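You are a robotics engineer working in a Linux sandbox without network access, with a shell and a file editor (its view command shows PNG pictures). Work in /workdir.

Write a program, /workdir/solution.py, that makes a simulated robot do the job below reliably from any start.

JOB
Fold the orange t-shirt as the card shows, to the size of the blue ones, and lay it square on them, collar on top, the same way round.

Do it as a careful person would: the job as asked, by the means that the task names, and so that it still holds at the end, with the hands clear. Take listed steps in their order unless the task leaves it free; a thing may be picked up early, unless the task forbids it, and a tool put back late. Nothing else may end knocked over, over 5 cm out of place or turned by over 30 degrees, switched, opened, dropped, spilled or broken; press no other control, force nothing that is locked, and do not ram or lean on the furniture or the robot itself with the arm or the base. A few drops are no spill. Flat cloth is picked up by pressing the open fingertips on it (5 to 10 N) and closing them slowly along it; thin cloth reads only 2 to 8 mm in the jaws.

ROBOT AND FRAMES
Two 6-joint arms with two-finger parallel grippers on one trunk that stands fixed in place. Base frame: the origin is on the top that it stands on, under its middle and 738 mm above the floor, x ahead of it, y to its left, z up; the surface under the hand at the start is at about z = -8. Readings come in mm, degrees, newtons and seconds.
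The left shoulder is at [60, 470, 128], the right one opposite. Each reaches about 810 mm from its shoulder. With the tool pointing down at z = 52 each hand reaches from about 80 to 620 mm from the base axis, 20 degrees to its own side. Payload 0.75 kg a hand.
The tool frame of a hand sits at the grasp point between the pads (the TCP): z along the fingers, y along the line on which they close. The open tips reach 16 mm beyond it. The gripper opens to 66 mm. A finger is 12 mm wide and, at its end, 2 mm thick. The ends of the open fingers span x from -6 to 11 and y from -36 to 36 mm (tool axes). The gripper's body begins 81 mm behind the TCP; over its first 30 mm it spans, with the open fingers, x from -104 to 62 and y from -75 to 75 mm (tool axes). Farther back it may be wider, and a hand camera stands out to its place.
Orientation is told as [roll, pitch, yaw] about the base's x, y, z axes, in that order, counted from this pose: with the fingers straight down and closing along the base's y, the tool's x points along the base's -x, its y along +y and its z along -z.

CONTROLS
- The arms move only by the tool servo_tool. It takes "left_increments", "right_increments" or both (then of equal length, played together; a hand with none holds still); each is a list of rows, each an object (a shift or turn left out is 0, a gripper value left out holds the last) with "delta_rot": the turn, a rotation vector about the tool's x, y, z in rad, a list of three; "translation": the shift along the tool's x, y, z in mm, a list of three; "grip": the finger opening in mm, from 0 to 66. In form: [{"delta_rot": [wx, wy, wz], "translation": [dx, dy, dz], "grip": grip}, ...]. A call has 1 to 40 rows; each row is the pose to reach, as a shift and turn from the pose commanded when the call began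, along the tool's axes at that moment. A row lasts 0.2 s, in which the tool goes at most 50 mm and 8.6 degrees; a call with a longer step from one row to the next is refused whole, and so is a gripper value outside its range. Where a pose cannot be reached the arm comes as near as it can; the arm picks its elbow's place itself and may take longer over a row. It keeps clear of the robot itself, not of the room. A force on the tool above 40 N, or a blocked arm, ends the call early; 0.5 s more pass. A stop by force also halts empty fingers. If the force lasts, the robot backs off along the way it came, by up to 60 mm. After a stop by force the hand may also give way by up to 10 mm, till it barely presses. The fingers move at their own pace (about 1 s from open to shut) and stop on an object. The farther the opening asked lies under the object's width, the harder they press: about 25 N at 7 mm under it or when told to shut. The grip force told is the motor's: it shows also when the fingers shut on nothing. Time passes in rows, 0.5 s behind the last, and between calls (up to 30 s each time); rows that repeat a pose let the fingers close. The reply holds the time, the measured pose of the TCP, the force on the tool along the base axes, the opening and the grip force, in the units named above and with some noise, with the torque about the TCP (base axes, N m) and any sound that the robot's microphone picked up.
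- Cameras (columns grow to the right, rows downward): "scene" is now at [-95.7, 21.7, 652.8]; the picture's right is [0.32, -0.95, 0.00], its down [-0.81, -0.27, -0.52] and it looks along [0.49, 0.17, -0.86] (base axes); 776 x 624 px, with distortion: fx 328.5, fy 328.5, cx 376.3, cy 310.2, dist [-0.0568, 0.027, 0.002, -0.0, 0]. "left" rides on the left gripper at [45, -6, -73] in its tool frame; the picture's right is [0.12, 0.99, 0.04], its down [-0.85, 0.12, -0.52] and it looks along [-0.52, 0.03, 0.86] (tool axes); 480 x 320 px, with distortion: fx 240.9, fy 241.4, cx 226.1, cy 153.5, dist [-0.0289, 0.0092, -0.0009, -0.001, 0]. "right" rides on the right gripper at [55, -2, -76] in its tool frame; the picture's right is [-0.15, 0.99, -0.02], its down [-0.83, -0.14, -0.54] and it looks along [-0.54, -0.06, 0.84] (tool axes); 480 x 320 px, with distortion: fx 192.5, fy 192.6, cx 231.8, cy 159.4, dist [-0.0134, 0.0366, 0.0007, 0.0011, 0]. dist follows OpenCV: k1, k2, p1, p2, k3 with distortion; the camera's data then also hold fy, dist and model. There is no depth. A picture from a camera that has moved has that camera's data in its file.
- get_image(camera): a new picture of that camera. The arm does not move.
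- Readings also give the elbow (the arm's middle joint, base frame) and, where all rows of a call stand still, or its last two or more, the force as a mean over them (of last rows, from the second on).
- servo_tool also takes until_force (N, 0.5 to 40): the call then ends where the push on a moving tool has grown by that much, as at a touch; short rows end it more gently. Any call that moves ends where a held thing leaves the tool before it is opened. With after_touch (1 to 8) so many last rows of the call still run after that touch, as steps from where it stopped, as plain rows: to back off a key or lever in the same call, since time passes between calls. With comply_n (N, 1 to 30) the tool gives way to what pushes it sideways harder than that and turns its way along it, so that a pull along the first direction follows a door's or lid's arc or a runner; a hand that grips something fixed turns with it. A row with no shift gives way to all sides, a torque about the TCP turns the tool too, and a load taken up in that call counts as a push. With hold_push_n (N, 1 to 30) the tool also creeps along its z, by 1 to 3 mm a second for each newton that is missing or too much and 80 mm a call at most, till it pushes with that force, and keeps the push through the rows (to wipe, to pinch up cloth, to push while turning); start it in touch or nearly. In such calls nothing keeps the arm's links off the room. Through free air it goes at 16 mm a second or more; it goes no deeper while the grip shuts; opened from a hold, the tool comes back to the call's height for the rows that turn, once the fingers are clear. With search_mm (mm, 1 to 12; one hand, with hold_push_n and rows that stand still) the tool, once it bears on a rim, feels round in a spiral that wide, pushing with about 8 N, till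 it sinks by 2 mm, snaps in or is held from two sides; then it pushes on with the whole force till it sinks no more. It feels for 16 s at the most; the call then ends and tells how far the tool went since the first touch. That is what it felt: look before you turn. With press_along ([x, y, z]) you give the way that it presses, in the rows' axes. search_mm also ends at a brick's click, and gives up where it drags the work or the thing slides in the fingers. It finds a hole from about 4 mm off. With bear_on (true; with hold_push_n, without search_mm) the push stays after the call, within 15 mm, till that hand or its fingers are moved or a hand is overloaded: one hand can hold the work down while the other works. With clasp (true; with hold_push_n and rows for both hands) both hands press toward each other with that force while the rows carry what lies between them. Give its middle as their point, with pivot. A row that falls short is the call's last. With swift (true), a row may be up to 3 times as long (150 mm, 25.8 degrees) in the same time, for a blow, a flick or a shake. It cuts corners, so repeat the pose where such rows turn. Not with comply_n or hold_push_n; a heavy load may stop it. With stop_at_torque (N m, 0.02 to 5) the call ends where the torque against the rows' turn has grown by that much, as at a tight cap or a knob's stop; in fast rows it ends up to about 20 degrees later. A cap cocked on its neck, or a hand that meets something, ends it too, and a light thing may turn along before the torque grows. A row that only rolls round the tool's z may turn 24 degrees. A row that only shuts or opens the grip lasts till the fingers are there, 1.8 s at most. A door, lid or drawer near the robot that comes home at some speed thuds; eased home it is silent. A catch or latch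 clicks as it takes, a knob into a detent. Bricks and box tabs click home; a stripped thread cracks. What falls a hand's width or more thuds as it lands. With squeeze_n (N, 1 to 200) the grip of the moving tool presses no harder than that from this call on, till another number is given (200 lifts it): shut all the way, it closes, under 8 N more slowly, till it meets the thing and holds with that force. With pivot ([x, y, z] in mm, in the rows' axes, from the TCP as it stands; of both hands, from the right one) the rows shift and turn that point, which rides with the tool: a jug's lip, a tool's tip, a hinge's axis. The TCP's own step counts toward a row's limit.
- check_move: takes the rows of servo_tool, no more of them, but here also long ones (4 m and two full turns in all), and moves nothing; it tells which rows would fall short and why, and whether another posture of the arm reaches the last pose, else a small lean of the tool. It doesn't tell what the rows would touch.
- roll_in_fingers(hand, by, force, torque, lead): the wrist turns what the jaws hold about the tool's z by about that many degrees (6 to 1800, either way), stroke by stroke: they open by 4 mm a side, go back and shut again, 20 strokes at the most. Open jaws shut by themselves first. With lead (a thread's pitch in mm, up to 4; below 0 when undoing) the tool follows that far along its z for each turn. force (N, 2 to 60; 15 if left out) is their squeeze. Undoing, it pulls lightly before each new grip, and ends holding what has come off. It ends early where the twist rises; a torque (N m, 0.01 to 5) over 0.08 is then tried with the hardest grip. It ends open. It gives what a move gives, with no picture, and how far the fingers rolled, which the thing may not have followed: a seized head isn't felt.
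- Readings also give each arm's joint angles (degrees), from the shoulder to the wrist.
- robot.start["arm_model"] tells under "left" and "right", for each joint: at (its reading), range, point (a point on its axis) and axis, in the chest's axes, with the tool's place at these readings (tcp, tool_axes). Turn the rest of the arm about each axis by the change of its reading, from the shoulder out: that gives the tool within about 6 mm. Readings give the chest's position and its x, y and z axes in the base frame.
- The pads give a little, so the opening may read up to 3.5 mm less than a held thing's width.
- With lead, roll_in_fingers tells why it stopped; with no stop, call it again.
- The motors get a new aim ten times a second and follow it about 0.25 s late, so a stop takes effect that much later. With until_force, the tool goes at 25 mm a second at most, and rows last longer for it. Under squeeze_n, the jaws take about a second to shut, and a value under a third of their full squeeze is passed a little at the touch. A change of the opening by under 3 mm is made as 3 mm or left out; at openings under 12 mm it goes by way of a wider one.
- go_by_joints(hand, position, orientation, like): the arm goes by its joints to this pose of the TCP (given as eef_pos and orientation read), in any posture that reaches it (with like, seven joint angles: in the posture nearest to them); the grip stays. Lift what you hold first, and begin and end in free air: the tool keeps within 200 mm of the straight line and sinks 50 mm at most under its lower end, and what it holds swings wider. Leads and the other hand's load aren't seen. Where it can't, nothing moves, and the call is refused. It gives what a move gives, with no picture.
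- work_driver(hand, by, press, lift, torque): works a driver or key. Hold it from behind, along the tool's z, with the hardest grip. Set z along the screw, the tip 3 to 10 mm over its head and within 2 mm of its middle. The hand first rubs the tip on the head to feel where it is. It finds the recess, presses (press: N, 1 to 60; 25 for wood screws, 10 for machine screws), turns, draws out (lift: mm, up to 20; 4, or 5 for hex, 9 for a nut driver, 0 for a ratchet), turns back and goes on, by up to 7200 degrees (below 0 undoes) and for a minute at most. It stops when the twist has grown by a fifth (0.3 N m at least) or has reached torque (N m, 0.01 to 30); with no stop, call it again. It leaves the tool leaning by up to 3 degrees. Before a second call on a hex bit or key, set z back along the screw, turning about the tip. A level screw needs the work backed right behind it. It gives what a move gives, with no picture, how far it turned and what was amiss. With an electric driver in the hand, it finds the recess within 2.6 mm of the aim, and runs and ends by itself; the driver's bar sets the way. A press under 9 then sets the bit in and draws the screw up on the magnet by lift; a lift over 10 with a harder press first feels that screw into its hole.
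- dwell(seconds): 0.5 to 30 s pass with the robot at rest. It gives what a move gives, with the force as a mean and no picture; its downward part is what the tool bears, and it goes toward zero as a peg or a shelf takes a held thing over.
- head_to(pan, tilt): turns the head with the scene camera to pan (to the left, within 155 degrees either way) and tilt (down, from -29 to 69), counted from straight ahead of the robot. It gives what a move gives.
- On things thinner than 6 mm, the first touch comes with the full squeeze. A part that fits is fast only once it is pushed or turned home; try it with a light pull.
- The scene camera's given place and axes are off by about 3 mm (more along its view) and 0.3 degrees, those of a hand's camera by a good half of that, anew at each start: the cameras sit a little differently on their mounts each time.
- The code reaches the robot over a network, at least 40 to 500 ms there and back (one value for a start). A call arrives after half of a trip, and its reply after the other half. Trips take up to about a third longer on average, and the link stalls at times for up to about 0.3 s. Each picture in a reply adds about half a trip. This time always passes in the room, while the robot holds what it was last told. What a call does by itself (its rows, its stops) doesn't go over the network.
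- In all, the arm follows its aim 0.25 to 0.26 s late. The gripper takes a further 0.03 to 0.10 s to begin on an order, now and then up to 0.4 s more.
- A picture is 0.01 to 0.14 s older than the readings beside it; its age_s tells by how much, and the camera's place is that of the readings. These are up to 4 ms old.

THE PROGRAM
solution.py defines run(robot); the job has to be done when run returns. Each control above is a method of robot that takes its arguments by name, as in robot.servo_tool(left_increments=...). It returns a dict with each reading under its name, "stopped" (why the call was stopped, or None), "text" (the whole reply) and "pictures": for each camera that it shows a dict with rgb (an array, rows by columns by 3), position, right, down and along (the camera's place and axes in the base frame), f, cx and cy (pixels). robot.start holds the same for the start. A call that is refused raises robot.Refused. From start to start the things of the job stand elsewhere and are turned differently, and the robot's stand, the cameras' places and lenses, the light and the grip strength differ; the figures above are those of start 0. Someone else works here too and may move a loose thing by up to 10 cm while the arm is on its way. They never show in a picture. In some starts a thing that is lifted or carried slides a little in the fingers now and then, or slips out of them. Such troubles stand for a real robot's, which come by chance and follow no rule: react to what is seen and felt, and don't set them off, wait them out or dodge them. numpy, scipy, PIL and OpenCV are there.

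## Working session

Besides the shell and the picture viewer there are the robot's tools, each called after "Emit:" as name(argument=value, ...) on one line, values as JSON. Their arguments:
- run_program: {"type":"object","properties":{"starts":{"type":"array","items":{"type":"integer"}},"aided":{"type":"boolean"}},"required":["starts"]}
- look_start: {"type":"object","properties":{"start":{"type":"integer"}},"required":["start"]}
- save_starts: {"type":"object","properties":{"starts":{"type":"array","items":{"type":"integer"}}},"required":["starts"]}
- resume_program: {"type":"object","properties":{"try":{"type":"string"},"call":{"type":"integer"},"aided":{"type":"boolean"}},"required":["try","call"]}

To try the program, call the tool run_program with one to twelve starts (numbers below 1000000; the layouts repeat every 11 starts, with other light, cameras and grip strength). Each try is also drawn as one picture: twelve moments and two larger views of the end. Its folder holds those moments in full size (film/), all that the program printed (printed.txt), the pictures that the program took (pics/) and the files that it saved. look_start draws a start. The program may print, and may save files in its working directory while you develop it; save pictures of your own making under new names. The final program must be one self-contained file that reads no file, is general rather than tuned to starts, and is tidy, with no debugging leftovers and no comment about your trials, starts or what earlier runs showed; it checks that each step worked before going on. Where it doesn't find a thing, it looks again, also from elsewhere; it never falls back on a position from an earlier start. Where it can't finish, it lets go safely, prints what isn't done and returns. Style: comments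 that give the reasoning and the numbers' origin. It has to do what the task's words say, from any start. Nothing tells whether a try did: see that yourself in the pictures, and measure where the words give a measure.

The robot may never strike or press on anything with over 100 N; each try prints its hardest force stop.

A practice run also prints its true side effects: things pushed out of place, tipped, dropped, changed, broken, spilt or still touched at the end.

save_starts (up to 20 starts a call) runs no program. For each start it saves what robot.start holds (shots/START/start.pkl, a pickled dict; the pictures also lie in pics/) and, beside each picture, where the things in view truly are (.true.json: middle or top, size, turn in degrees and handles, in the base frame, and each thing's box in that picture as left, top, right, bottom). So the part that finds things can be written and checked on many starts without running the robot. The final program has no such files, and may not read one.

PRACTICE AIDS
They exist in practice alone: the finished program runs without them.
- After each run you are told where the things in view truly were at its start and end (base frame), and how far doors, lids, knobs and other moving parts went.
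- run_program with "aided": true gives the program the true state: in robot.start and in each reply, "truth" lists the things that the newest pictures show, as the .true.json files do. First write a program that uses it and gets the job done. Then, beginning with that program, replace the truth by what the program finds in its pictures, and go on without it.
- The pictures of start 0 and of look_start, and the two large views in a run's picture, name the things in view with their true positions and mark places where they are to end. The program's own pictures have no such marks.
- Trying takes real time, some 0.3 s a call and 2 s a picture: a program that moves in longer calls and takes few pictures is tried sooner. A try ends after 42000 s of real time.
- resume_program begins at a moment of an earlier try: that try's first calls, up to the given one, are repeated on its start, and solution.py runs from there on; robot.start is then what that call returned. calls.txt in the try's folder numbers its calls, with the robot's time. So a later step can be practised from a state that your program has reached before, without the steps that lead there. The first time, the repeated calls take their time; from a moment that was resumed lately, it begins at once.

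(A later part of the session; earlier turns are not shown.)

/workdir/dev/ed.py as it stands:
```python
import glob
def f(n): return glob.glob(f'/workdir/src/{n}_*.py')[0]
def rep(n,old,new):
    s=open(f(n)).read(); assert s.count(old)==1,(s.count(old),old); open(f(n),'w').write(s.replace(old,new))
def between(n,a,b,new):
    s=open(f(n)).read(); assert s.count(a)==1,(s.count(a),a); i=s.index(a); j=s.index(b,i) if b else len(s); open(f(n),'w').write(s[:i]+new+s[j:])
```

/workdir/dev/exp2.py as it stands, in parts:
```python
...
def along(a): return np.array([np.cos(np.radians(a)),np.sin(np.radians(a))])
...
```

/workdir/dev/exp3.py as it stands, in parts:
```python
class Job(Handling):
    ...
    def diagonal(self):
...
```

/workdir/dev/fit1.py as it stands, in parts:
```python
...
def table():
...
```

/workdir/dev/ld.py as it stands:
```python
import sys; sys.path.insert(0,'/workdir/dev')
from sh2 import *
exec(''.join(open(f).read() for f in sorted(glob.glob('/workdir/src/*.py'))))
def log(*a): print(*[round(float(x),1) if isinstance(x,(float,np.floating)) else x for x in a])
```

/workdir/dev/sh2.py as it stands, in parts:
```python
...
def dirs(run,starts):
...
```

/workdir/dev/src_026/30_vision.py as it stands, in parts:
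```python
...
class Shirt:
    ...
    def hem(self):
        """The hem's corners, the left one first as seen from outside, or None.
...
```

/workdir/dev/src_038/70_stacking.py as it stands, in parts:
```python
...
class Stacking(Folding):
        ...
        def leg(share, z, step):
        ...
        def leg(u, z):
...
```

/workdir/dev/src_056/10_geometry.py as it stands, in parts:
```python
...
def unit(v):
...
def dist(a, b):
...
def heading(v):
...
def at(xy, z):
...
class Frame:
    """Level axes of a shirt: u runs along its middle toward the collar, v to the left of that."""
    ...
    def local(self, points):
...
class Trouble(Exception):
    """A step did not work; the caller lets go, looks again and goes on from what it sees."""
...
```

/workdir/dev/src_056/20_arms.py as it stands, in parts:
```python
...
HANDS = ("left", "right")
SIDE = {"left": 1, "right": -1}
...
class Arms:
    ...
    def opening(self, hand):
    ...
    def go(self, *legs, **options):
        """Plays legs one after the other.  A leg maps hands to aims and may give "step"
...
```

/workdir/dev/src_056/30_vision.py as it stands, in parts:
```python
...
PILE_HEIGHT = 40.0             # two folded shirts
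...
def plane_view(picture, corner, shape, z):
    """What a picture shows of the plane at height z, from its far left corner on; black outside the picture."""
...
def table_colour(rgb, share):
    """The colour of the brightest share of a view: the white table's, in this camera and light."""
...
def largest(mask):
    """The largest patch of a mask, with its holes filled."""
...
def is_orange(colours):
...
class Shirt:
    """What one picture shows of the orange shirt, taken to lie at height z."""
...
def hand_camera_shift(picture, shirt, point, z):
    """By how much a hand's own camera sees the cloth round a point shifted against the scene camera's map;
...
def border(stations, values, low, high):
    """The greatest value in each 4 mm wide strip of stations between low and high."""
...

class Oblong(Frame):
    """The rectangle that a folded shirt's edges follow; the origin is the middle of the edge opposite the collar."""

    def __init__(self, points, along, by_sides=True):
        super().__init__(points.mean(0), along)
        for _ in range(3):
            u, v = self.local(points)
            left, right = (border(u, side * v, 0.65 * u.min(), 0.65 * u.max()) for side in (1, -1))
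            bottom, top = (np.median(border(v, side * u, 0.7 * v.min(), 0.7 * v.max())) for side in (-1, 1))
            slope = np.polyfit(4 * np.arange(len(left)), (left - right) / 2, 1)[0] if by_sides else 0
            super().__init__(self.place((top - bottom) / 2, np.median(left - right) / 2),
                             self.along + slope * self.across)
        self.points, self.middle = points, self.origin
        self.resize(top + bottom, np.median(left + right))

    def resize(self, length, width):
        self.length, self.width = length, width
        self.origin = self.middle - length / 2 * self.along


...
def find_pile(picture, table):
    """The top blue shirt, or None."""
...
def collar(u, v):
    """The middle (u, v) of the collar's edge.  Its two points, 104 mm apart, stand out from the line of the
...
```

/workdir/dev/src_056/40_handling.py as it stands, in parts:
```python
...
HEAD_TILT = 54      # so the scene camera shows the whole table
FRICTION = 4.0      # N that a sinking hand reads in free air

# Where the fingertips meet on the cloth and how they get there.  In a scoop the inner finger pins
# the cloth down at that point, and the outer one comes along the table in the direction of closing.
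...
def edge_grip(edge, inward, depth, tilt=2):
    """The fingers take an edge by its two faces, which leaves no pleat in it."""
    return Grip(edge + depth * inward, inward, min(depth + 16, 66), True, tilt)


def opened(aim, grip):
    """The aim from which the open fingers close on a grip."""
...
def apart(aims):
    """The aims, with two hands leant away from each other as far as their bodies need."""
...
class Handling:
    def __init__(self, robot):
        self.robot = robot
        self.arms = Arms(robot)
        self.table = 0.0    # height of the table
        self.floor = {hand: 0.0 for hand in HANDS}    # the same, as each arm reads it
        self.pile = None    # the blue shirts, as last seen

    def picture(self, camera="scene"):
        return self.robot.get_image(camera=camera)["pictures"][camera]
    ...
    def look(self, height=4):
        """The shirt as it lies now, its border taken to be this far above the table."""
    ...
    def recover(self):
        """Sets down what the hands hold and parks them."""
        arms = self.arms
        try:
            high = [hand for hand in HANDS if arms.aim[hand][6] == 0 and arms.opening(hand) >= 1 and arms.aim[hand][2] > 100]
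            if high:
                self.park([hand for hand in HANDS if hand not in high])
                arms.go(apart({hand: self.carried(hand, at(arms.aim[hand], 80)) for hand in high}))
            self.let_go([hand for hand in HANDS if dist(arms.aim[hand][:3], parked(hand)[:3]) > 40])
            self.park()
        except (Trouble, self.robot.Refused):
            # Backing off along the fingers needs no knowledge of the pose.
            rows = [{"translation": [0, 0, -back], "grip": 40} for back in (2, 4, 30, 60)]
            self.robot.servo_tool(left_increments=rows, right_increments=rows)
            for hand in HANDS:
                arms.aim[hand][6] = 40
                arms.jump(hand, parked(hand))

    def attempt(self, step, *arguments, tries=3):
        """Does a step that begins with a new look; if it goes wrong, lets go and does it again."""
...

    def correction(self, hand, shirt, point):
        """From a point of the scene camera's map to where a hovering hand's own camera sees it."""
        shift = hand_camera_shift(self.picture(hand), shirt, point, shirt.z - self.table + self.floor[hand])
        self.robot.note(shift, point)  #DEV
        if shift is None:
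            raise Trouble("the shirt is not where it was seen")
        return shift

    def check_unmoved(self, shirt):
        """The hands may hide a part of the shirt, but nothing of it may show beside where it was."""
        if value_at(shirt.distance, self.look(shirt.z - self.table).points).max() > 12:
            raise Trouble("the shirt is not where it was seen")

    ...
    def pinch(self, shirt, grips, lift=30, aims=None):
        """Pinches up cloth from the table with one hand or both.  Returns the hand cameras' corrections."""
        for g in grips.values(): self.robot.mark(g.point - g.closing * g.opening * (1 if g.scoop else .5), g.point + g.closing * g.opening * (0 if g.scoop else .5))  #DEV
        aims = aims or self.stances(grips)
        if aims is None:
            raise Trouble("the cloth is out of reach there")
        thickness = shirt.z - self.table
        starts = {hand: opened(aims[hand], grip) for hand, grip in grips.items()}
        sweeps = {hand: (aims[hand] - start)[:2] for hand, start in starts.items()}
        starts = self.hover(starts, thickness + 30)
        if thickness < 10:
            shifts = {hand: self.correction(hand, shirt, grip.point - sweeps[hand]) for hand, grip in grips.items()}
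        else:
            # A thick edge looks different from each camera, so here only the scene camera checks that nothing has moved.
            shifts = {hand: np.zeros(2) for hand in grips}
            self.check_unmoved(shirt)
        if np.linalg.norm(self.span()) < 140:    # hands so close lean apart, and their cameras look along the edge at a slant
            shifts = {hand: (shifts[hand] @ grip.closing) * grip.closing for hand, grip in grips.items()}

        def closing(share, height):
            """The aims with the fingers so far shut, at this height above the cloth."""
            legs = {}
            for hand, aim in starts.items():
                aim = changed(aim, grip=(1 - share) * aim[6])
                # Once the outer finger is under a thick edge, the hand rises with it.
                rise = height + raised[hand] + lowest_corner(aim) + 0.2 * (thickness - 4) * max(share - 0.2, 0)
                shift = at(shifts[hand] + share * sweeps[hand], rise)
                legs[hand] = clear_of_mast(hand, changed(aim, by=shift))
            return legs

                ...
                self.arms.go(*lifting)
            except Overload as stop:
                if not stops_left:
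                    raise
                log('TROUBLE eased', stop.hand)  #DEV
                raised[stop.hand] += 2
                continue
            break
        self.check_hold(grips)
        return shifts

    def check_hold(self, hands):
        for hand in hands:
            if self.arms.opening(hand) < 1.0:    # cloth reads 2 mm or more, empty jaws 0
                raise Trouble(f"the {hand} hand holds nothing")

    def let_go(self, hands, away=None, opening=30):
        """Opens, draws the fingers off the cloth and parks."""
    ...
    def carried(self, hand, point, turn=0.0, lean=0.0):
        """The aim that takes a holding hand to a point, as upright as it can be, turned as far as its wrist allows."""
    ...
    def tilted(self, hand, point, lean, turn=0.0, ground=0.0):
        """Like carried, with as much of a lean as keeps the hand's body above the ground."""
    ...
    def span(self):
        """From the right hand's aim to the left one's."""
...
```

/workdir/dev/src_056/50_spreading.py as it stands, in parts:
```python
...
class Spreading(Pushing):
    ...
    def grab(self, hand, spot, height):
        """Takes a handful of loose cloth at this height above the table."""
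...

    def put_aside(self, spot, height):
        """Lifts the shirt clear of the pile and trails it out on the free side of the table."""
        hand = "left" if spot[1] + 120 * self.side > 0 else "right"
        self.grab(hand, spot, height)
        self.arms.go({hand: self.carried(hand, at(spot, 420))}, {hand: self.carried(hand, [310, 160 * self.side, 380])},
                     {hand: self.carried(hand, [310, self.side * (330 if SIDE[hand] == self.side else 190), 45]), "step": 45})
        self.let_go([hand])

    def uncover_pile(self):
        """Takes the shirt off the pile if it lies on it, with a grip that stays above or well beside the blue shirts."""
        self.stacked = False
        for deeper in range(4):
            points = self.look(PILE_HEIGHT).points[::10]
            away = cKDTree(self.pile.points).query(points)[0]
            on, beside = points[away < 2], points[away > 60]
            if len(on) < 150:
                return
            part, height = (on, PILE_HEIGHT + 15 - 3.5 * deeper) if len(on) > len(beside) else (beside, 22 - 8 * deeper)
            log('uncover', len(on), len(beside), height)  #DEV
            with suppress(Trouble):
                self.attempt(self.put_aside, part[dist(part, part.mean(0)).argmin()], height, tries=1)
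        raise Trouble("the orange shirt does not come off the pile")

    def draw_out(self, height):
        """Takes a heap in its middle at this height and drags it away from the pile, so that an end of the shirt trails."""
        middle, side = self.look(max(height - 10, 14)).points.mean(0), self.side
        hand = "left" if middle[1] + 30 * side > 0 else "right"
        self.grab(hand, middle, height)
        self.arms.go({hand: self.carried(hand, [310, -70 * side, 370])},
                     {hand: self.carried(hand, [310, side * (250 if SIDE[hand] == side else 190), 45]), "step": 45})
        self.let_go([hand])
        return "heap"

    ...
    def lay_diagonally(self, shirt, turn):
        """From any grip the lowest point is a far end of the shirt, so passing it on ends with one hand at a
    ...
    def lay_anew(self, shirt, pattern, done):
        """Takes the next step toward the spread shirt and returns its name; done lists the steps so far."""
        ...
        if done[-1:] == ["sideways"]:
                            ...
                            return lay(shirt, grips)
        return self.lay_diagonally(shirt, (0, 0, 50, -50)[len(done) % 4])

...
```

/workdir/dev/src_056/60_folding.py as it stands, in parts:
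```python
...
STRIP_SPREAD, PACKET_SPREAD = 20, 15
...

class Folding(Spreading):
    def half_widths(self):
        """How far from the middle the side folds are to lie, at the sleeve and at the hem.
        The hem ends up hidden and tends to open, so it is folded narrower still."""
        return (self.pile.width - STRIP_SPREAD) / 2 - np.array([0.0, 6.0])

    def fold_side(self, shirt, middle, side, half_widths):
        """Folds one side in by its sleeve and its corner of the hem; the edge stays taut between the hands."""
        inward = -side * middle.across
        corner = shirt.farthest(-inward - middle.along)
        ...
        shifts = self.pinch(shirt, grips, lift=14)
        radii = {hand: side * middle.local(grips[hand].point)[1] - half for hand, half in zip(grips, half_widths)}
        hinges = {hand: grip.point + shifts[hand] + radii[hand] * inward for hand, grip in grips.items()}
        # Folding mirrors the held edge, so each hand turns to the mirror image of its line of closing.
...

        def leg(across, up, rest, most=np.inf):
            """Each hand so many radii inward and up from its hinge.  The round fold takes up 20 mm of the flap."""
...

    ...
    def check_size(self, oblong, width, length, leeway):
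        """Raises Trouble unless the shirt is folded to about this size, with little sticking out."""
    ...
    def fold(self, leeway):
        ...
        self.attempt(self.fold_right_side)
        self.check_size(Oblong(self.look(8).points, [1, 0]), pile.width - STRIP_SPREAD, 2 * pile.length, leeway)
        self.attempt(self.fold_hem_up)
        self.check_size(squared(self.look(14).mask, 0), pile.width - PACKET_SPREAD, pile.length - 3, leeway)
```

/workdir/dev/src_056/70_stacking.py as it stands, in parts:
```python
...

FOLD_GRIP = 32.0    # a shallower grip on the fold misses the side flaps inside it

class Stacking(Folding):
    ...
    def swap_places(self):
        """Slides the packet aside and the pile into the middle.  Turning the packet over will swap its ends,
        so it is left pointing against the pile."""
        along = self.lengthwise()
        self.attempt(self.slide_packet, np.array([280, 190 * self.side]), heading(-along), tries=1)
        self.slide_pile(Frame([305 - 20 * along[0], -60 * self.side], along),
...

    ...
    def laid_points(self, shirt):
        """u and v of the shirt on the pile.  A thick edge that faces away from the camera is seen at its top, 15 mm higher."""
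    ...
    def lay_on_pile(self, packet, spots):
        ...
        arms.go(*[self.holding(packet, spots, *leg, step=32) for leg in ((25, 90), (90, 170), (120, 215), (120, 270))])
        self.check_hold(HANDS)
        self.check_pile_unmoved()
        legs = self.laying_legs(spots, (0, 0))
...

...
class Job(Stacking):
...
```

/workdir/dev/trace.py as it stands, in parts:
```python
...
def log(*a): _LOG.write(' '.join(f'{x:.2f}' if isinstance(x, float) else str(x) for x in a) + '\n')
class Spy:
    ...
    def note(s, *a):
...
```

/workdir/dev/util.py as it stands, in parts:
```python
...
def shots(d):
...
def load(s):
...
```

View /workdir/pics/a.png

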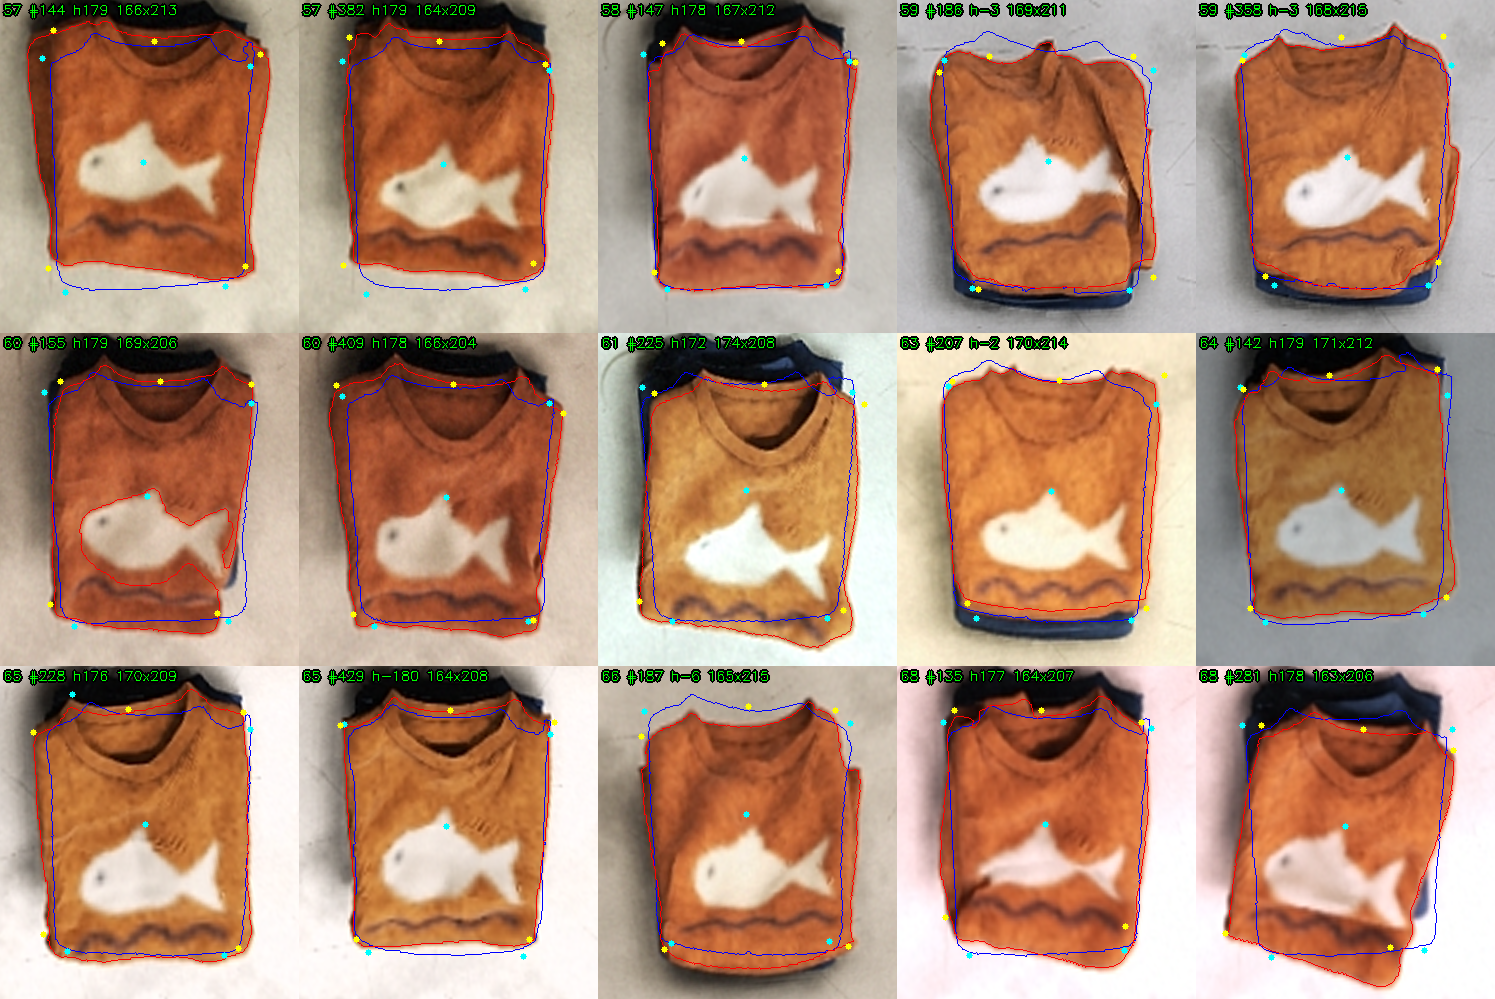

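```bash
cd /workdir && ls runs/056_start59/film; python3 - <<'E'
import cv2,numpy as np
im=cv2.imread('/workdir/runs/056_start59/film.png'); print(im.shape)
E
```

```text
00_0s.png
01_102s.png
02_264s.png
03_342s.png
04_438s.png
05_552s.png
06_652s.png
07_686s.png
08_724s.png
09_732s.png
10_750s.png
11_761s.png
(1000, 1280, 3)
```

View /workdir/runs/056_start59/film.png

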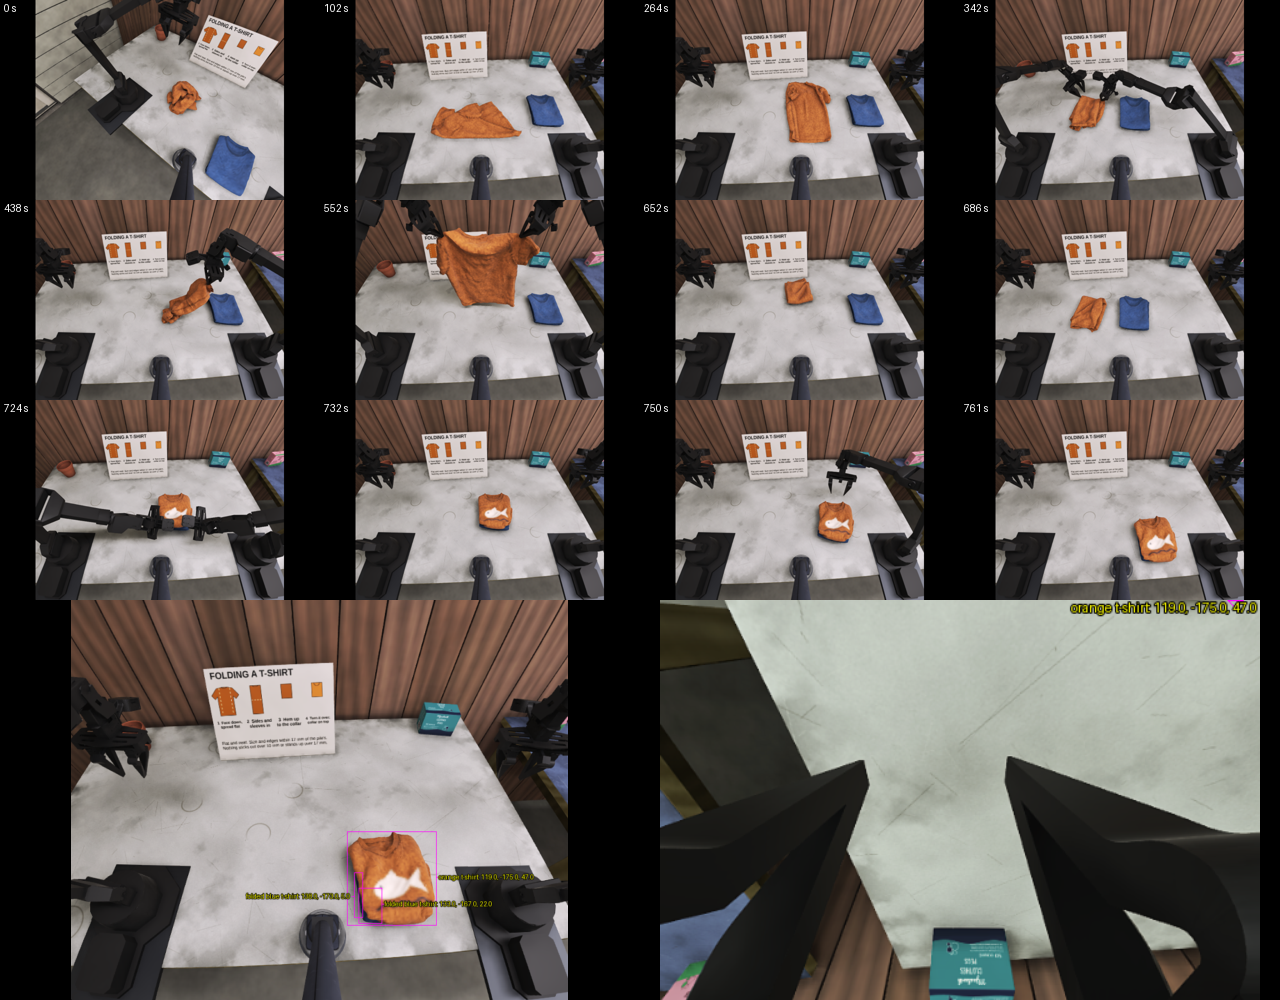

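```bash
cd /workdir && cat > /tmp/f.py <<'E'
exec(open('/workdir/dev/ld.py').read())
np.set_printoptions(precision=0,suppress=True,linewidth=200)
for d in dirs('054,055,056','all'):
    S=[s for s in shots(d) if s['cam']=='scene']
    for k,b in enumerate(S):
        if not b['tag'].endswith('judge.search'): continue
        a=S[k-1]; P=[s for s in S[:k] if 'see_pile' in s['tag']]
        j=Job.__new__(Job); j.table=b['z']; j.pile=find_pile(load(P[-1]),b['z']); p0=find_pile(load(P[0]),b['z']); j.pile.resize(p0.length,p0.width)
        out=[]
        for s in (a,b):
            sh=Shirt(load(s),s['z']+43); top=collar(*j.pile.local(sh.points))[0]; u,v=j.laid_points(sh)
            e=border(v,-u,-60,60)
            out.append(np.array([top-j.pile.length,np.quantile(e,.8) if s is a else np.median(e)]))
        print(d[-2:],'h',round(heading(j.pile.along)),'relay' if b['n']-a['n']>4 else '     ',*out)
E
python3 /tmp/f.py | sed 's/\.//g; s/  */ /g; s/\[ /[/g' | sort -k3,3n | paste - - ; python3 dev/pin.py 056 | grep take_pack | grep -E '^(67|60|58|63) ' | cut -c1-120
```

```text
65 h -180 relay [-8 -11] [1 -12]	55 h -6 relay [-15 6] [-2 17]
66 h -6 relay [-10 4] [-3 13]	40 h -3 [-11 -81] [-9 12]
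59 h -3 [7 -100] [8 0]	59 h -3 relay [7 -16] [2 -1]
34 h -2 [-8 -19] [-7 -3]	48 h -2 [9 -95] [11 2]
51 h -2 relay [-19 -82] [2 -3]	63 h -2 [5 -92] [6 -10]
44 h -1 [6 -7] [6 6]	45 h -1 [12 -15] [12 2]
61 h 172 relay [-15 7] [-6 10]	53 h 176 [-2 -8] [-2 1]
65 h 176 [3 -10] [3 3]	43 h 177 [-2 -1] [-0 13]
46 h 177 [13 -13] [15 -8]	47 h 177 relay [-17 1] [-3 -3]
50 h 177 [6 -3] [10 6]	68 h 177 relay [-22 12] [2 -0]
36 h 178 [7 -13] [8 -7]	49 h 178 [-1 15] [-2 29]
58 h 178 [-2 -7] [-1 -1]	60 h 178 relay [3 -1] [0 4]
68 h 178 relay [-14 15] [-12 13]	35 h 179 relay [11 -13] [12 -6]
38 h 179 [5 -3] [6 5]	57 h 179 relay [3 -15] [6 -17]
57 h 179 relay [5 -18] [6 -16]	60 h 179 [-1 -1] [0 5]
64 h 179 [-3 -11] [1 -6]	
58 134 take_pack l [ 177 -143  -90    8  -30] Fh 5 Fp [8, 12, 13] z 6.9 pr [  0.8   2.  -16.2] op 7.0
58 134 take_pack r [ 179 -246   92    6   30] Fh 5 Fp [4, 4, 16] z 8.2 pr [ 0.1 -0.5 -8.4] op 7.2
60 131 take_pack l [ 186 -135  -89    8  -29] Fh 4 Fp [8, 16, 14, 14] z 9.5 pr [  0.8   1.1 -11.1] op 6.0
60 131 take_pack r [ 179 -232   92    6   28] Fh 5 Fp [5, 8, 9, 15] z 9.3 pr [ 0.1  0.2 -9.8] op 3.6
60 142 take_pack l [ 200 -129  -91    7  -29] Fh 5 Fp [11, 13, 17] z 9.4 pr [ 0.8 -2.1 -6.7] op 4.4
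60 142 take_pack r [ 190 -227   90    7   28] Fh 5 Fp [4, 8, 14] z 9.7 pr [ 0.2  1.3 -8.5] op 4.7
60 394 take_pack l [ 184 -126  -91    7  -29] Fh 5 Fp [11, 16, 16] z 9.3 pr [ 0.8 -0.8 -5.5] op 4.2
60 394 take_pack r [ 180 -236   90    7   28] Fh 5 Fp [4, 10, 12] z 9.9 pr [ 0.1  2.7 -7.5] op 6.0
63 195 take_pack l [405 252 -98 -11 -28] Fh 3 Fp [5, 12] z 7.4 pr [  1.    3.3 -11.1] op 6.0
63 195 take_pack r [383 147  81   0  36] Fh 3 Fp [9, 12] z 12.8 pr [ 0.3  2.9 -9. ] op 4.9
67 277 take_pack l [408 247 -94  -9 -28] Fh 5 Fp [7, 13] z 9.9 pr [  1.    3.8 -14.6] op 2.0
67 277 take_pack r [395 135  85  -2  35] Fh 3 Fp [5, 11] z 8.0 pr [ 0.4  1.7 -7.2] op 7.5
67 286 take_pack l [390 242 -94  -9 -28] Fh 4 Fp [7, 12] z 9.8 pr [  1.    2.6 -15.3] op 3.2
67 286 take_pack r [384 136  85  -3  33] Fh 3 Fp [7, 12] z 7.1 pr [ 0.3  2.5 -7.6] op 7.0
67 435 take_pack l [ 420  237 -105  -14  -26] Fh 4 Fp [8, 14] z 10.5 pr [  0.9   2.7 -13.2] op 2.8
67 435 take_pack r [376 120  74   1  30] Fh 1 Fp [6, 12] z 6.8 pr [ 0.4  0.6 -6.8] op 7.0
67 444 take_pack l [ 400  237 -105  -15  -26] Fh 3 Fp [9, 13] z 10.5 pr [  0.9   2.4 -14.5] op 3.2
67 444 take_pack r [364 122  74   1  30] Fh 4 Fp [7, 13] z 6.8 pr [ 0.4  1.7 -6.5] op 8.0
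```

```bash
cd /workdir && grep -c 'take_packet.pinch.correction\|lay_on_pile.pinch.correction\|turn_over.pinch.correction' runs/0[3-5]*/log.txt | grep -v ':0' | sed 's/runs.//; s/.log.txt//' | tr '\n' ' '; echo; grep -h 'pinch.correction' runs/0[3-5]*/log.txt | awk '{print $5}' | sort | uniq -c; python3 - <<'E'
import pickle,glob,numpy as np
np.set_printoptions(precision=0,suppress=True)
for st in (67,60):
  S=pickle.load(open(f'/workdir/runs/056_start{st}/shots.pkl','rb'))
  for h in ('left',):
    print(st,h,' '.join(str(np.r_[s['st'][h][[0,1,3]]].astype(int).tolist())+str(s['note'][0].astype(int).tolist()) for s in S if s['cam']==h and s.get('note') and s['note'][0] is not None).replace(', ',','))
E
```

```text
    172 fold_hem_up.pinch.correction
    346 fold_side.pinch.correction
    556 hang.pinch.correction
    146 lay_diagonally.pinch.correction
    282 pass_on.pinch.correction
67 left [285,79,-76][-9,4] [289,206,-32][-2,-6] [526,122,-57][-19,1] [499,123,-46][-12,0] [459,237,0][-16,-5] [134,-147,-41][-7,1] [110,43,-87][-2,9] [277,173,-89][0,-24] [302,70,-73][-9,4] [297,220,-29][-5,-5] [168,-41,-59][-10,2] [496,217,3][-10,-19] [464,215,2][-20,-7] [140,-137,-41][-9,2] [122,64,-85][-2,10] [371,36,-90][-16,0] [176,275,4][-14,-7] [516,125,-61][-10,-5] [178,-100,-40][-10,1] [449,227,3][-12,-6] [138,-136,-41][-9,3] [131,75,-92][-4,7] [369,27,-107][-1,4]
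60 left [317,-18,-92][-3,-7] [333,73,-78][-3,-5] [441,-22,-103][-4,-4] [387,84,-33][-1,-4] [513,193,0][-6,-5] [126,-131,-46][1,-17] [123,51,-88][-4,-8] [316,-99,-81][-5,-6] [295,0,-87][-2,-7] [158,180,-48][-4,-6] [241,75,-59][-4,-8] [410,-45,-110][-1,-5] [481,146,-58][-9,-4] [463,231,-3][1,1] [112,-115,-48][-1,-13] [501,84,-106][1,-4] [249,-3,-81][-1,-7] [174,211,-74][-4,-7] [315,9,-111][-4,-7] [431,101,-41][-1,-5] [434,269,4][-1,-2] [130,-138,-39][0,-15] [100,75,-88][-2,-6]
```

```bash
cd /workdir && cat dev/sp.py; python3 dev/sp.py 056 61,68 3.2 9 230; grep -h '^pattern\|^STEP' runs/056_start68/log.txt | tail -14 | sed -E 's/\.[0-9]+//g' | paste - - ; grep -h '^spread' runs/056_start62/log.txt | sed -E 's/\.[0-9]*//g; s/spread //' | paste - - -
```

```text
# sp.py RUN starts res ncol [from call]: spreading looks
exec(open('/workdir/dev/ld.py').read())
ims=[]
for d in dirs(sys.argv[1],sys.argv[2]):
    ims+=[tile(d,{**s,'tag':''},float(sys.argv[3]),(280,300)) for s in shots(d) if s['cam']=='scene' and s['tag'].endswith('spread_out.search') and s['n']>=int((sys.argv+[0])[5])]
grid(ims,int(sys.argv[4]))
STEP heap	pattern 38449 15 65 hem 142 sh 191 up False
STEP diagonal	pattern 52561 21 15 hem 213 sh 13 up False
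STEP diagonal	pattern 63518 23 125 hem 110 sh 185 up False
STEP diagonal	pattern 57151 21 -50 hem 201 sh 100 up False
STEP diagonal	pattern 60176 21 -45 hem 173 sh 134 up False
STEP diagonal	pattern 57449 22 90 hem 169 sh 139 up False
STEP diagonal	pattern 77302 24 -35 hem 201 sh 30 up False
[137  -2] 6 w 304 l 419 sl 184 miss 2	[99 -3] -2 w 311 l 428 sl 182 miss 31	[100   1] -7 w 314 l 419 sl 181 miss 30
[104  12] -11 w 312 l 415 sl 176 miss 38	[124  -29] 5 w 288 l 431 sl 193 miss 10	[124   -3] 6 w 296 l 442 sl 201 miss 15
[119  -6] -0 w 303 l 431 sl 183 miss 2		
```

View /workdir/pics/a.png

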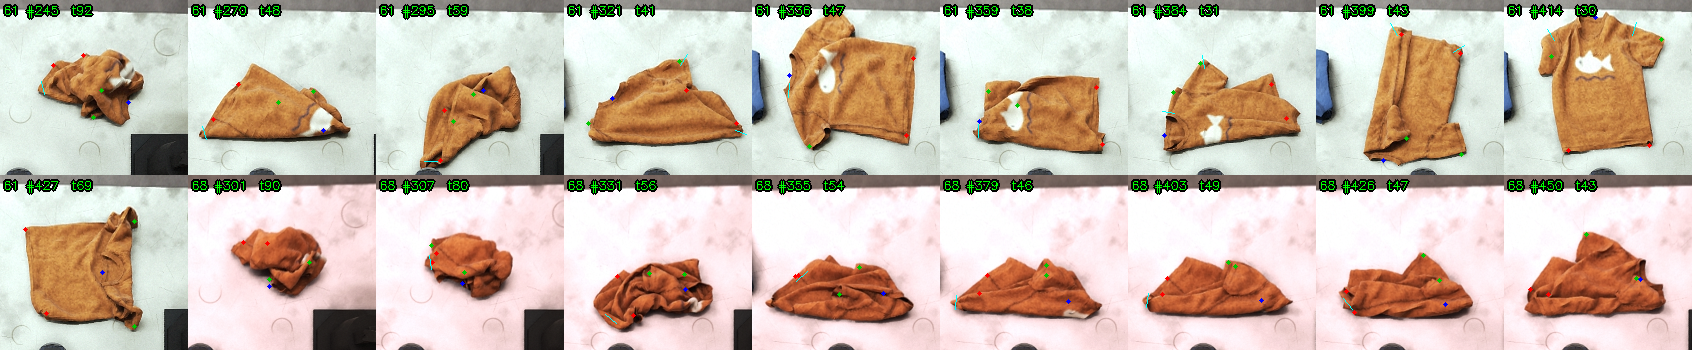

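```bash
cd /workdir && cat > /tmp/e.py <<'E'
exec(open('/workdir/dev/ed.py').read())
rep(30,'''class Oblong(Frame):''','''def hand_camera_depth(picture, point, inward, z):
    """How far inside the cloth's edge a hand's own camera sees a point; None if it sees no cloth there.
    The camera looks along the edge, so the cloth's thickness does not shift it."""
    view = plane_view(picture, point + 70, (141, 141), z) / table_colour(picture["rgb"], 0.1)
    u, v = Frame(point, -inward).local(point + 70 - np.argwhere(largest(is_orange(view))))
    return np.median(border(v, u, -10, 10)) if len(u) else None


class Oblong(Frame):''')
E
python3 /tmp/e.py; cat > /tmp/t.py <<'E'
exec(open('/workdir/dev/ld.py').read())
R=[]
for d in dirs('054,055,056','all'):
    S=shots(d)
    for k,s in enumerate(S):
        if s['cam']=='scene' or not s['tag'].startswith('fold_hem_up') or s['note'][0] is None: continue
        before=[x for x in S[:k] if x['cam']=='scene' and x['marks']][-1]; c=s['note'][1]
        m=min(before['marks'],key=lambda m:dist(m.mean(0),c)); inw=unit(m[1]-m[0])
        dep=hand_camera_depth(load(s),m[1],inw,s['job']['floor'][s['cam']]+8)
        R.append((int(d[-2:]),s['n'],s['note'][0]@inw,26-dep))
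R=np.array(R); e=R[:,3]-R[:,2]; print(len(R),R[:,2].mean(),R[:,2].std(),e.mean(),e.std()); print(R[abs(e-e.mean())>4].round())
E
python3 /tmp/t.py
```

```text
98 -0.05494255841706931 5.1215201199380855 -0.34206263046403595 2.5744139235658414
[[ 34. 175.   2.  -7.]
 [ 38. 134.  -4.   1.]
 [ 38. 265.  -1.  -7.]
 [ 39.  95.   0. -11.]
 [ 40. 120.   5.  -0.]
 [ 55.  89.  11.   3.]
 [ 57. 103.   6.   1.]
 [ 68.  90.   0. -11.]]
```

```bash
cd /workdir && grep -c 'def hand_camera_depth' src/30_vision.py && cat > /tmp/e.py <<'E'
exec(open('/workdir/dev/ed.py').read())
# ---- grips
rep(40,'''FRICTION = 4.0      # N that a sinking hand reads in free air
''','''FRICTION = 4.0      # N that a sinking hand reads in free air
RUN_UP = 16.0       # the outer finger of a scoop comes down this far outside the cloth
''')
rep(40,"min(depth + 16, 66), True, tilt)","depth + RUN_UP, True, tilt)")
rep(40,'''        self.pile = None    # the blue shirts, as last seen
''','''        self.pile = None    # the blue shirts, as last seen
        self.misses = {hand: 0 for hand in HANDS}     # how many pinches in a row have come up empty
''')
between(40,"    def correction(","    def check_unmoved(",'''    def correction(self, hand, shirt, grip, sweep):
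        """From a grip on the scene camera's map to where the hovering hand's own camera sees it."""
        picture, z = self.picture(hand), shirt.z - self.table + self.floor[hand]
        if np.linalg.norm(self.span()) > 140:
            shift = hand_camera_shift(picture, shirt, grip.point - sweep, z)
        else:    # hands so close lean apart, and their slanting cameras tell only how deep the grip is
            shift = hand_camera_depth(picture, grip.point, grip.closing, grip.opening - RUN_UP, z)
        self.robot.note(shift, grip.point - sweep)  #DEV
        if shift is None:
            raise Trouble("the shirt is not where it was seen")
        return shift

''')
between(30,"def hand_camera_depth(","class Oblong(Frame):",'''def hand_camera_depth(picture, point, inward, depth, z):
    """The shift that takes a point to this depth inside the cloth's edge, as a hand's own camera sees it; None
    if the edge is not about there.  The camera looks along the edge, so the cloth's thickness does not matter."""
    view = plane_view(picture, point + 70, (141, 141), z) / table_colour(picture["rgb"], 0.1)
    u, v = Frame(point, -inward).local(point + 70 - np.argwhere(largest(is_orange(view))))
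    lacking = depth - np.median(border(v, u, -10, 10)) if len(u) else np.inf
    return lacking * inward if abs(lacking) < 28 else None


''')
between(40,"        if thickness < 10:\n","        def closing(",'''        if thickness > 5:    # folded cloth is taken by a straight edge, along which the hands' cameras see no shift
            self.check_unmoved(shirt)
        shifts = {hand: self.correction(hand, shirt, grip, sweeps[hand]) for hand, grip in grips.items()}

''')
rep(40,'''        starts = {hand: opened(aims[hand], grip) for hand, grip in grips.items()}
''','''        # A hand truly leans by up to 6 degrees from its reading, so after a miss it tries another tilt.
        starts = {hand: opened(aims[hand], grip._replace(tilt=grip.tilt + (0, 5, -2)[self.misses[hand] % 3]))
                  for hand, grip in grips.items()}
''')
rep(40,'''            break
        self.check_hold(grips)
        return shifts

    def check_hold(self, hands):
        for hand in hands:
            if self.arms.opening(hand) < 1.0:    # cloth reads 2 mm or more, empty jaws 0
''','''            break
        self.misses.update({hand: 0 if self.holds(hand) else self.misses[hand] + 1 for hand in grips})
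        self.check_hold(grips)
        return shifts

    def holds(self, hand):
        return self.arms.aim[hand][6] == 0 and self.arms.opening(hand) >= 1    # cloth reads 2 mm or more, empty jaws 0

    def check_hold(self, hands):
        for hand in hands:
            if not self.holds(hand):
''')
rep(40,"if arms.aim[hand][6] == 0 and arms.opening(hand) >= 1 and arms.aim[hand][2] > 100]","if self.holds(hand) and arms.aim[hand][2] > 100]")
# ---- spreading
between(50,"    def put_aside(","    def draw_out(",'''    def put_aside(self, spot, height):
        """Lifts the shirt clear of the pile and trails it out on the free side of the table."""
        hand = "left" if spot[1] + 120 * self.side > 0 else "right"
        self.grab(hand, spot, height)
        self.arms.go({hand: self.carried(hand, at(spot, 420))}, {hand: self.carried(hand, [220, 130 * self.side, 380])},
                     {hand: self.carried(hand, [440, self.side * (400 if SIDE[hand] == self.side else 150), 60]), "step": 45})
        self.let_go([hand])

    def uncover_pile(self):
        """Takes the shirt off the pile if it lies on it, with a grip that stays above or well beside the blue shirts."""
        self.stacked = False
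        for deeper in itertools.count():
            points = self.look(PILE_HEIGHT).points[::10]
            away = cKDTree(self.pile.points).query(points)[0]
            on, beside = points[away < 2], points[away > 60]
            if len(on) < 150:
                return
            if deeper > 4:
                raise Trouble("the orange shirt does not come off the pile")
            part, height = (on, PILE_HEIGHT + 13 - 3.5 * deeper) if len(on) > len(beside) else (beside, 22 - 6 * deeper)
            log('uncover', len(on), len(beside), height)  #DEV
            with suppress(Trouble):
                self.attempt(self.put_aside, part[dist(part, part.mean(0)).argmin()], height, tries=1)

''')
rep(50,"        return self.lay_diagonally(shirt, (0, 0, 50, -50)[len(done) % 4])",'''        # Taken by the same end again, it would fall in the same way; the far corner leads to the other diagonal.
        return self.lay_diagonally(shirt, 90 * self.side if done[-1:] == ["diagonal"] else (0, 0, 50, -50)[len(done) % 4])''')
# ---- folding
between(60,"class Folding(Spreading):","    def fold_side(",'''class Folding(Spreading):
    springiness = 0.0    # by how much more than usual this shirt's side folds have been seen to open

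    def half_widths(self):
        """How far from the middle the side folds are to lie, at the sleeve and at the hem.
        The hem ends up hidden and tends to open, so it is folded narrower still."""
        return (self.pile.width - STRIP_SPREAD) / 2 - np.array([0.0, 6.0])

''')
rep(60,'''        radii = {hand: side * middle.local(grips[hand].point)[1] - half for hand, half in zip(grips, half_widths)}''',
'''        radii = {hand: side * middle.local(grips[hand].point)[1] - half
                 for hand, half in zip(grips, half_widths - self.springiness)}''')
between(60,"        def leg(across, up, rest, most=np.inf):","        self.check_hold(HANDS)\n        self.let_go(HANDS, away={hand: 20 * inward",'''        def leg(across, rest):
            """Both hands so far inward of the fold's line, or as near to that as their cloth reaches; the round fold
            takes up 20 mm of it.  They rise and sink at 45 degrees, so that the flap hangs straight and drags nothing."""
            aims = {}
            for hand, radius in radii.items():
                reach = np.clip(across, -radius, radius - 20)
                share, up = (reach + radius) / (2 * radius - 20), 0.9 * np.interp(reach, (-radius, 0, radius - 20), (0, radius - 10, 0))
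                aims[hand] = self.tilted(hand, at(hinges[hand] + reach * inward, self.floor[hand] + up + rest),
                                         -inward * 30 * share, share * turns[hand])
            return {**apart(aims), "step": 32}

        seam = radii[hem_hand]
        self.arms.go(leg(-seam, 20), leg(-0.55 * seam, 28), leg(0, 22), leg(0.8 * seam - 16, 30), leg(max(radii.values()), 22))
''')
rep(60,'''        self.check_size(Oblong(self.look(8).points, [1, 0]), pile.width - STRIP_SPREAD, 2 * pile.length, leeway)
''','''        strip = Oblong(self.look(8).points, [1, 0])
        # Should the shirt have to be folded again, each side makes up for 30 % of what this width has missed.
        self.springiness += 0.3 * np.clip(strip.width - pile.width + STRIP_SPREAD, -12, 20)
        self.check_size(strip, pile.width - STRIP_SPREAD, 2 * pile.length, leeway)
''')
# ---- stacking
rep(70,"FOLD_GRIP = 32.0 ","FOLD_GRIP = 30.0 ")
rep(70,'''so it is left pointing against the pile."""''','''so it is left pointing against the pile, with its fold where both hands reach it well."""''')
rep(70,"np.array([280, 190 * self.side])","np.array([325 - 45 * along[0], 190 * self.side])")
E
python3 /tmp/e.py; sed -n 34,100p src/70_stacking.py
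```

```text
1
        self.slide_pile(Frame([305 - 20 * along[0], -60 * self.side], along),
                        lambda way, turn: np.linalg.norm(way) < 25 and abs(turn) < 12)

    def take_packet(self, leeway):
        """Takes the packet by its fold with both hands.  Returns it and the hands' spots (u, v) on it."""
        pile, shirt = self.pile, self.look(20)
        packet = squared(shirt.mask, heading(-pile.along))
        self.check_size(packet, pile.width - PACKET_SPREAD, pile.length - 3, leeway + 5)
        grips = end_grips(packet, FOLD_GRIP, tilt=7)
        spots = {hand: packet.local(grip.point) for hand, grip in grips.items()}
        self.pinch(shirt, grips, lift=14, aims=self.holding(packet, spots, 0, 0))
        if min(map(self.arms.opening, HANDS)) < 4 - leeway / 8:    # all eight layers read 5 to 7.5 mm
            raise Trouble("a hand has caught only some of the fold's layers")
        return packet, spots

    def laying_legs(self, spots, shift):
        """Cloth does not slide on cloth, so the loose ends come down from above, where they are to stay, and the fold
        follows in an arc.  They hang 195 mm below the hands and 20 to 45 mm ahead of them.  The legs count from the
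        pile's edge at the collar, shifted by (u, v)."""
        spots = {hand: (self.pile.length + shift[0], shift[1] - v) for hand, (_, v) in spots.items()}
        return [self.holding(self.pile, spots, -ahead, z, pitch)
                for ahead, z, pitch in ((-45, 270, 0), (-22, 242, 0), (-17, 212, 0), (42, 216, 0), (90, 202, 8),
                                        (143, 156, 20), (177, 103, 28), (191, PILE_HEIGHT + 24, 28))]

    def laid_points(self, shirt):
        """u and v of the shirt on the pile.  A thick edge that faces away from the camera is seen at its top, 15 mm higher."""
        return self.pile.local(places(shirt.mask & Shirt(shirt.picture, shirt.z + 15).mask))

    def side_edges(self, laid, low, high):
        """How far out the left and the right edge lie between two values of u: of the laid shirt and of the blue one."""
        return [np.array([border(u, side * v, low, high) for side in (1, -1)]) for u, v in (laid, self.pile.local(self.pile.points))]

    def lay_on_pile(self, packet, spots):
        """Hangs the packet up by its fold and lays it down with the other face up, the collar first."""
        arms, pile = self.arms, self.pile
        # 3 mm outward each keep the fold taut.
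        spots = {hand: (u, v + 3 * np.sign(v)) for hand, (u, v) in spots.items()}
        arms.go(*[self.holding(packet, spots, *leg, step=32) for leg in ((25, 90), (90, 170), (120, 215), (120, 270))])
        self.check_hold(HANDS)
        self.check_pile_unmoved()
        legs = self.laying_legs(spots, (0, 0))
        arms.go(*legs[:2])    # the pause after a call lets the swing die down
        arms.go(*legs[2:])
        self.check_hold(HANDS)
        shirt = self.look(PILE_HEIGHT + 3)
        top = collar(*pile.local(shirt.points))[0]
        # The hands hide the first 70 mm.
        left, right = np.subtract(*self.side_edges(self.laid_points(shirt), 70, top - 35)).mean(1)
        miss = np.array([top - pile.length, (left - right) / 2])
        log('miss', miss)  #DEV
        if abs(miss[0]) > 9 or abs(miss[1]) > 5:
            # With the same grip it comes down in the same way again, so it is peeled off and laid so much further on.
            # The fold then moves as much as the collar, so only a part of the miss is made up.
            again = self.laying_legs(spots, np.clip(-miss * [0.65, 0.85], -25, 25))
            arms.go(*legs[-2:2:-1], *again[:2])
            arms.go(*again[2:])
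            self.check_hold(HANDS)
        self.let_go(HANDS, away={hand: -22 * pile.along for hand in HANDS})
        self.stacked = True

    def judge(self, leeway):
        """Raises Trouble unless the shirt lies on the pile as the card asks; 3 of its 17 mm are kept for errors of seeing."""
        pile, shirt = self.pile, self.look(PILE_HEIGHT + 3)
        u, v = pile.local(shirt.points)
        top, neck = collar(u, v)
        points, lopsided = u.max() - top - COLLAR_POINTS, abs((u + v - v.mean()).max() - (u - v + v.mean()).max())
        u, v = self.laid_points(shirt)
```

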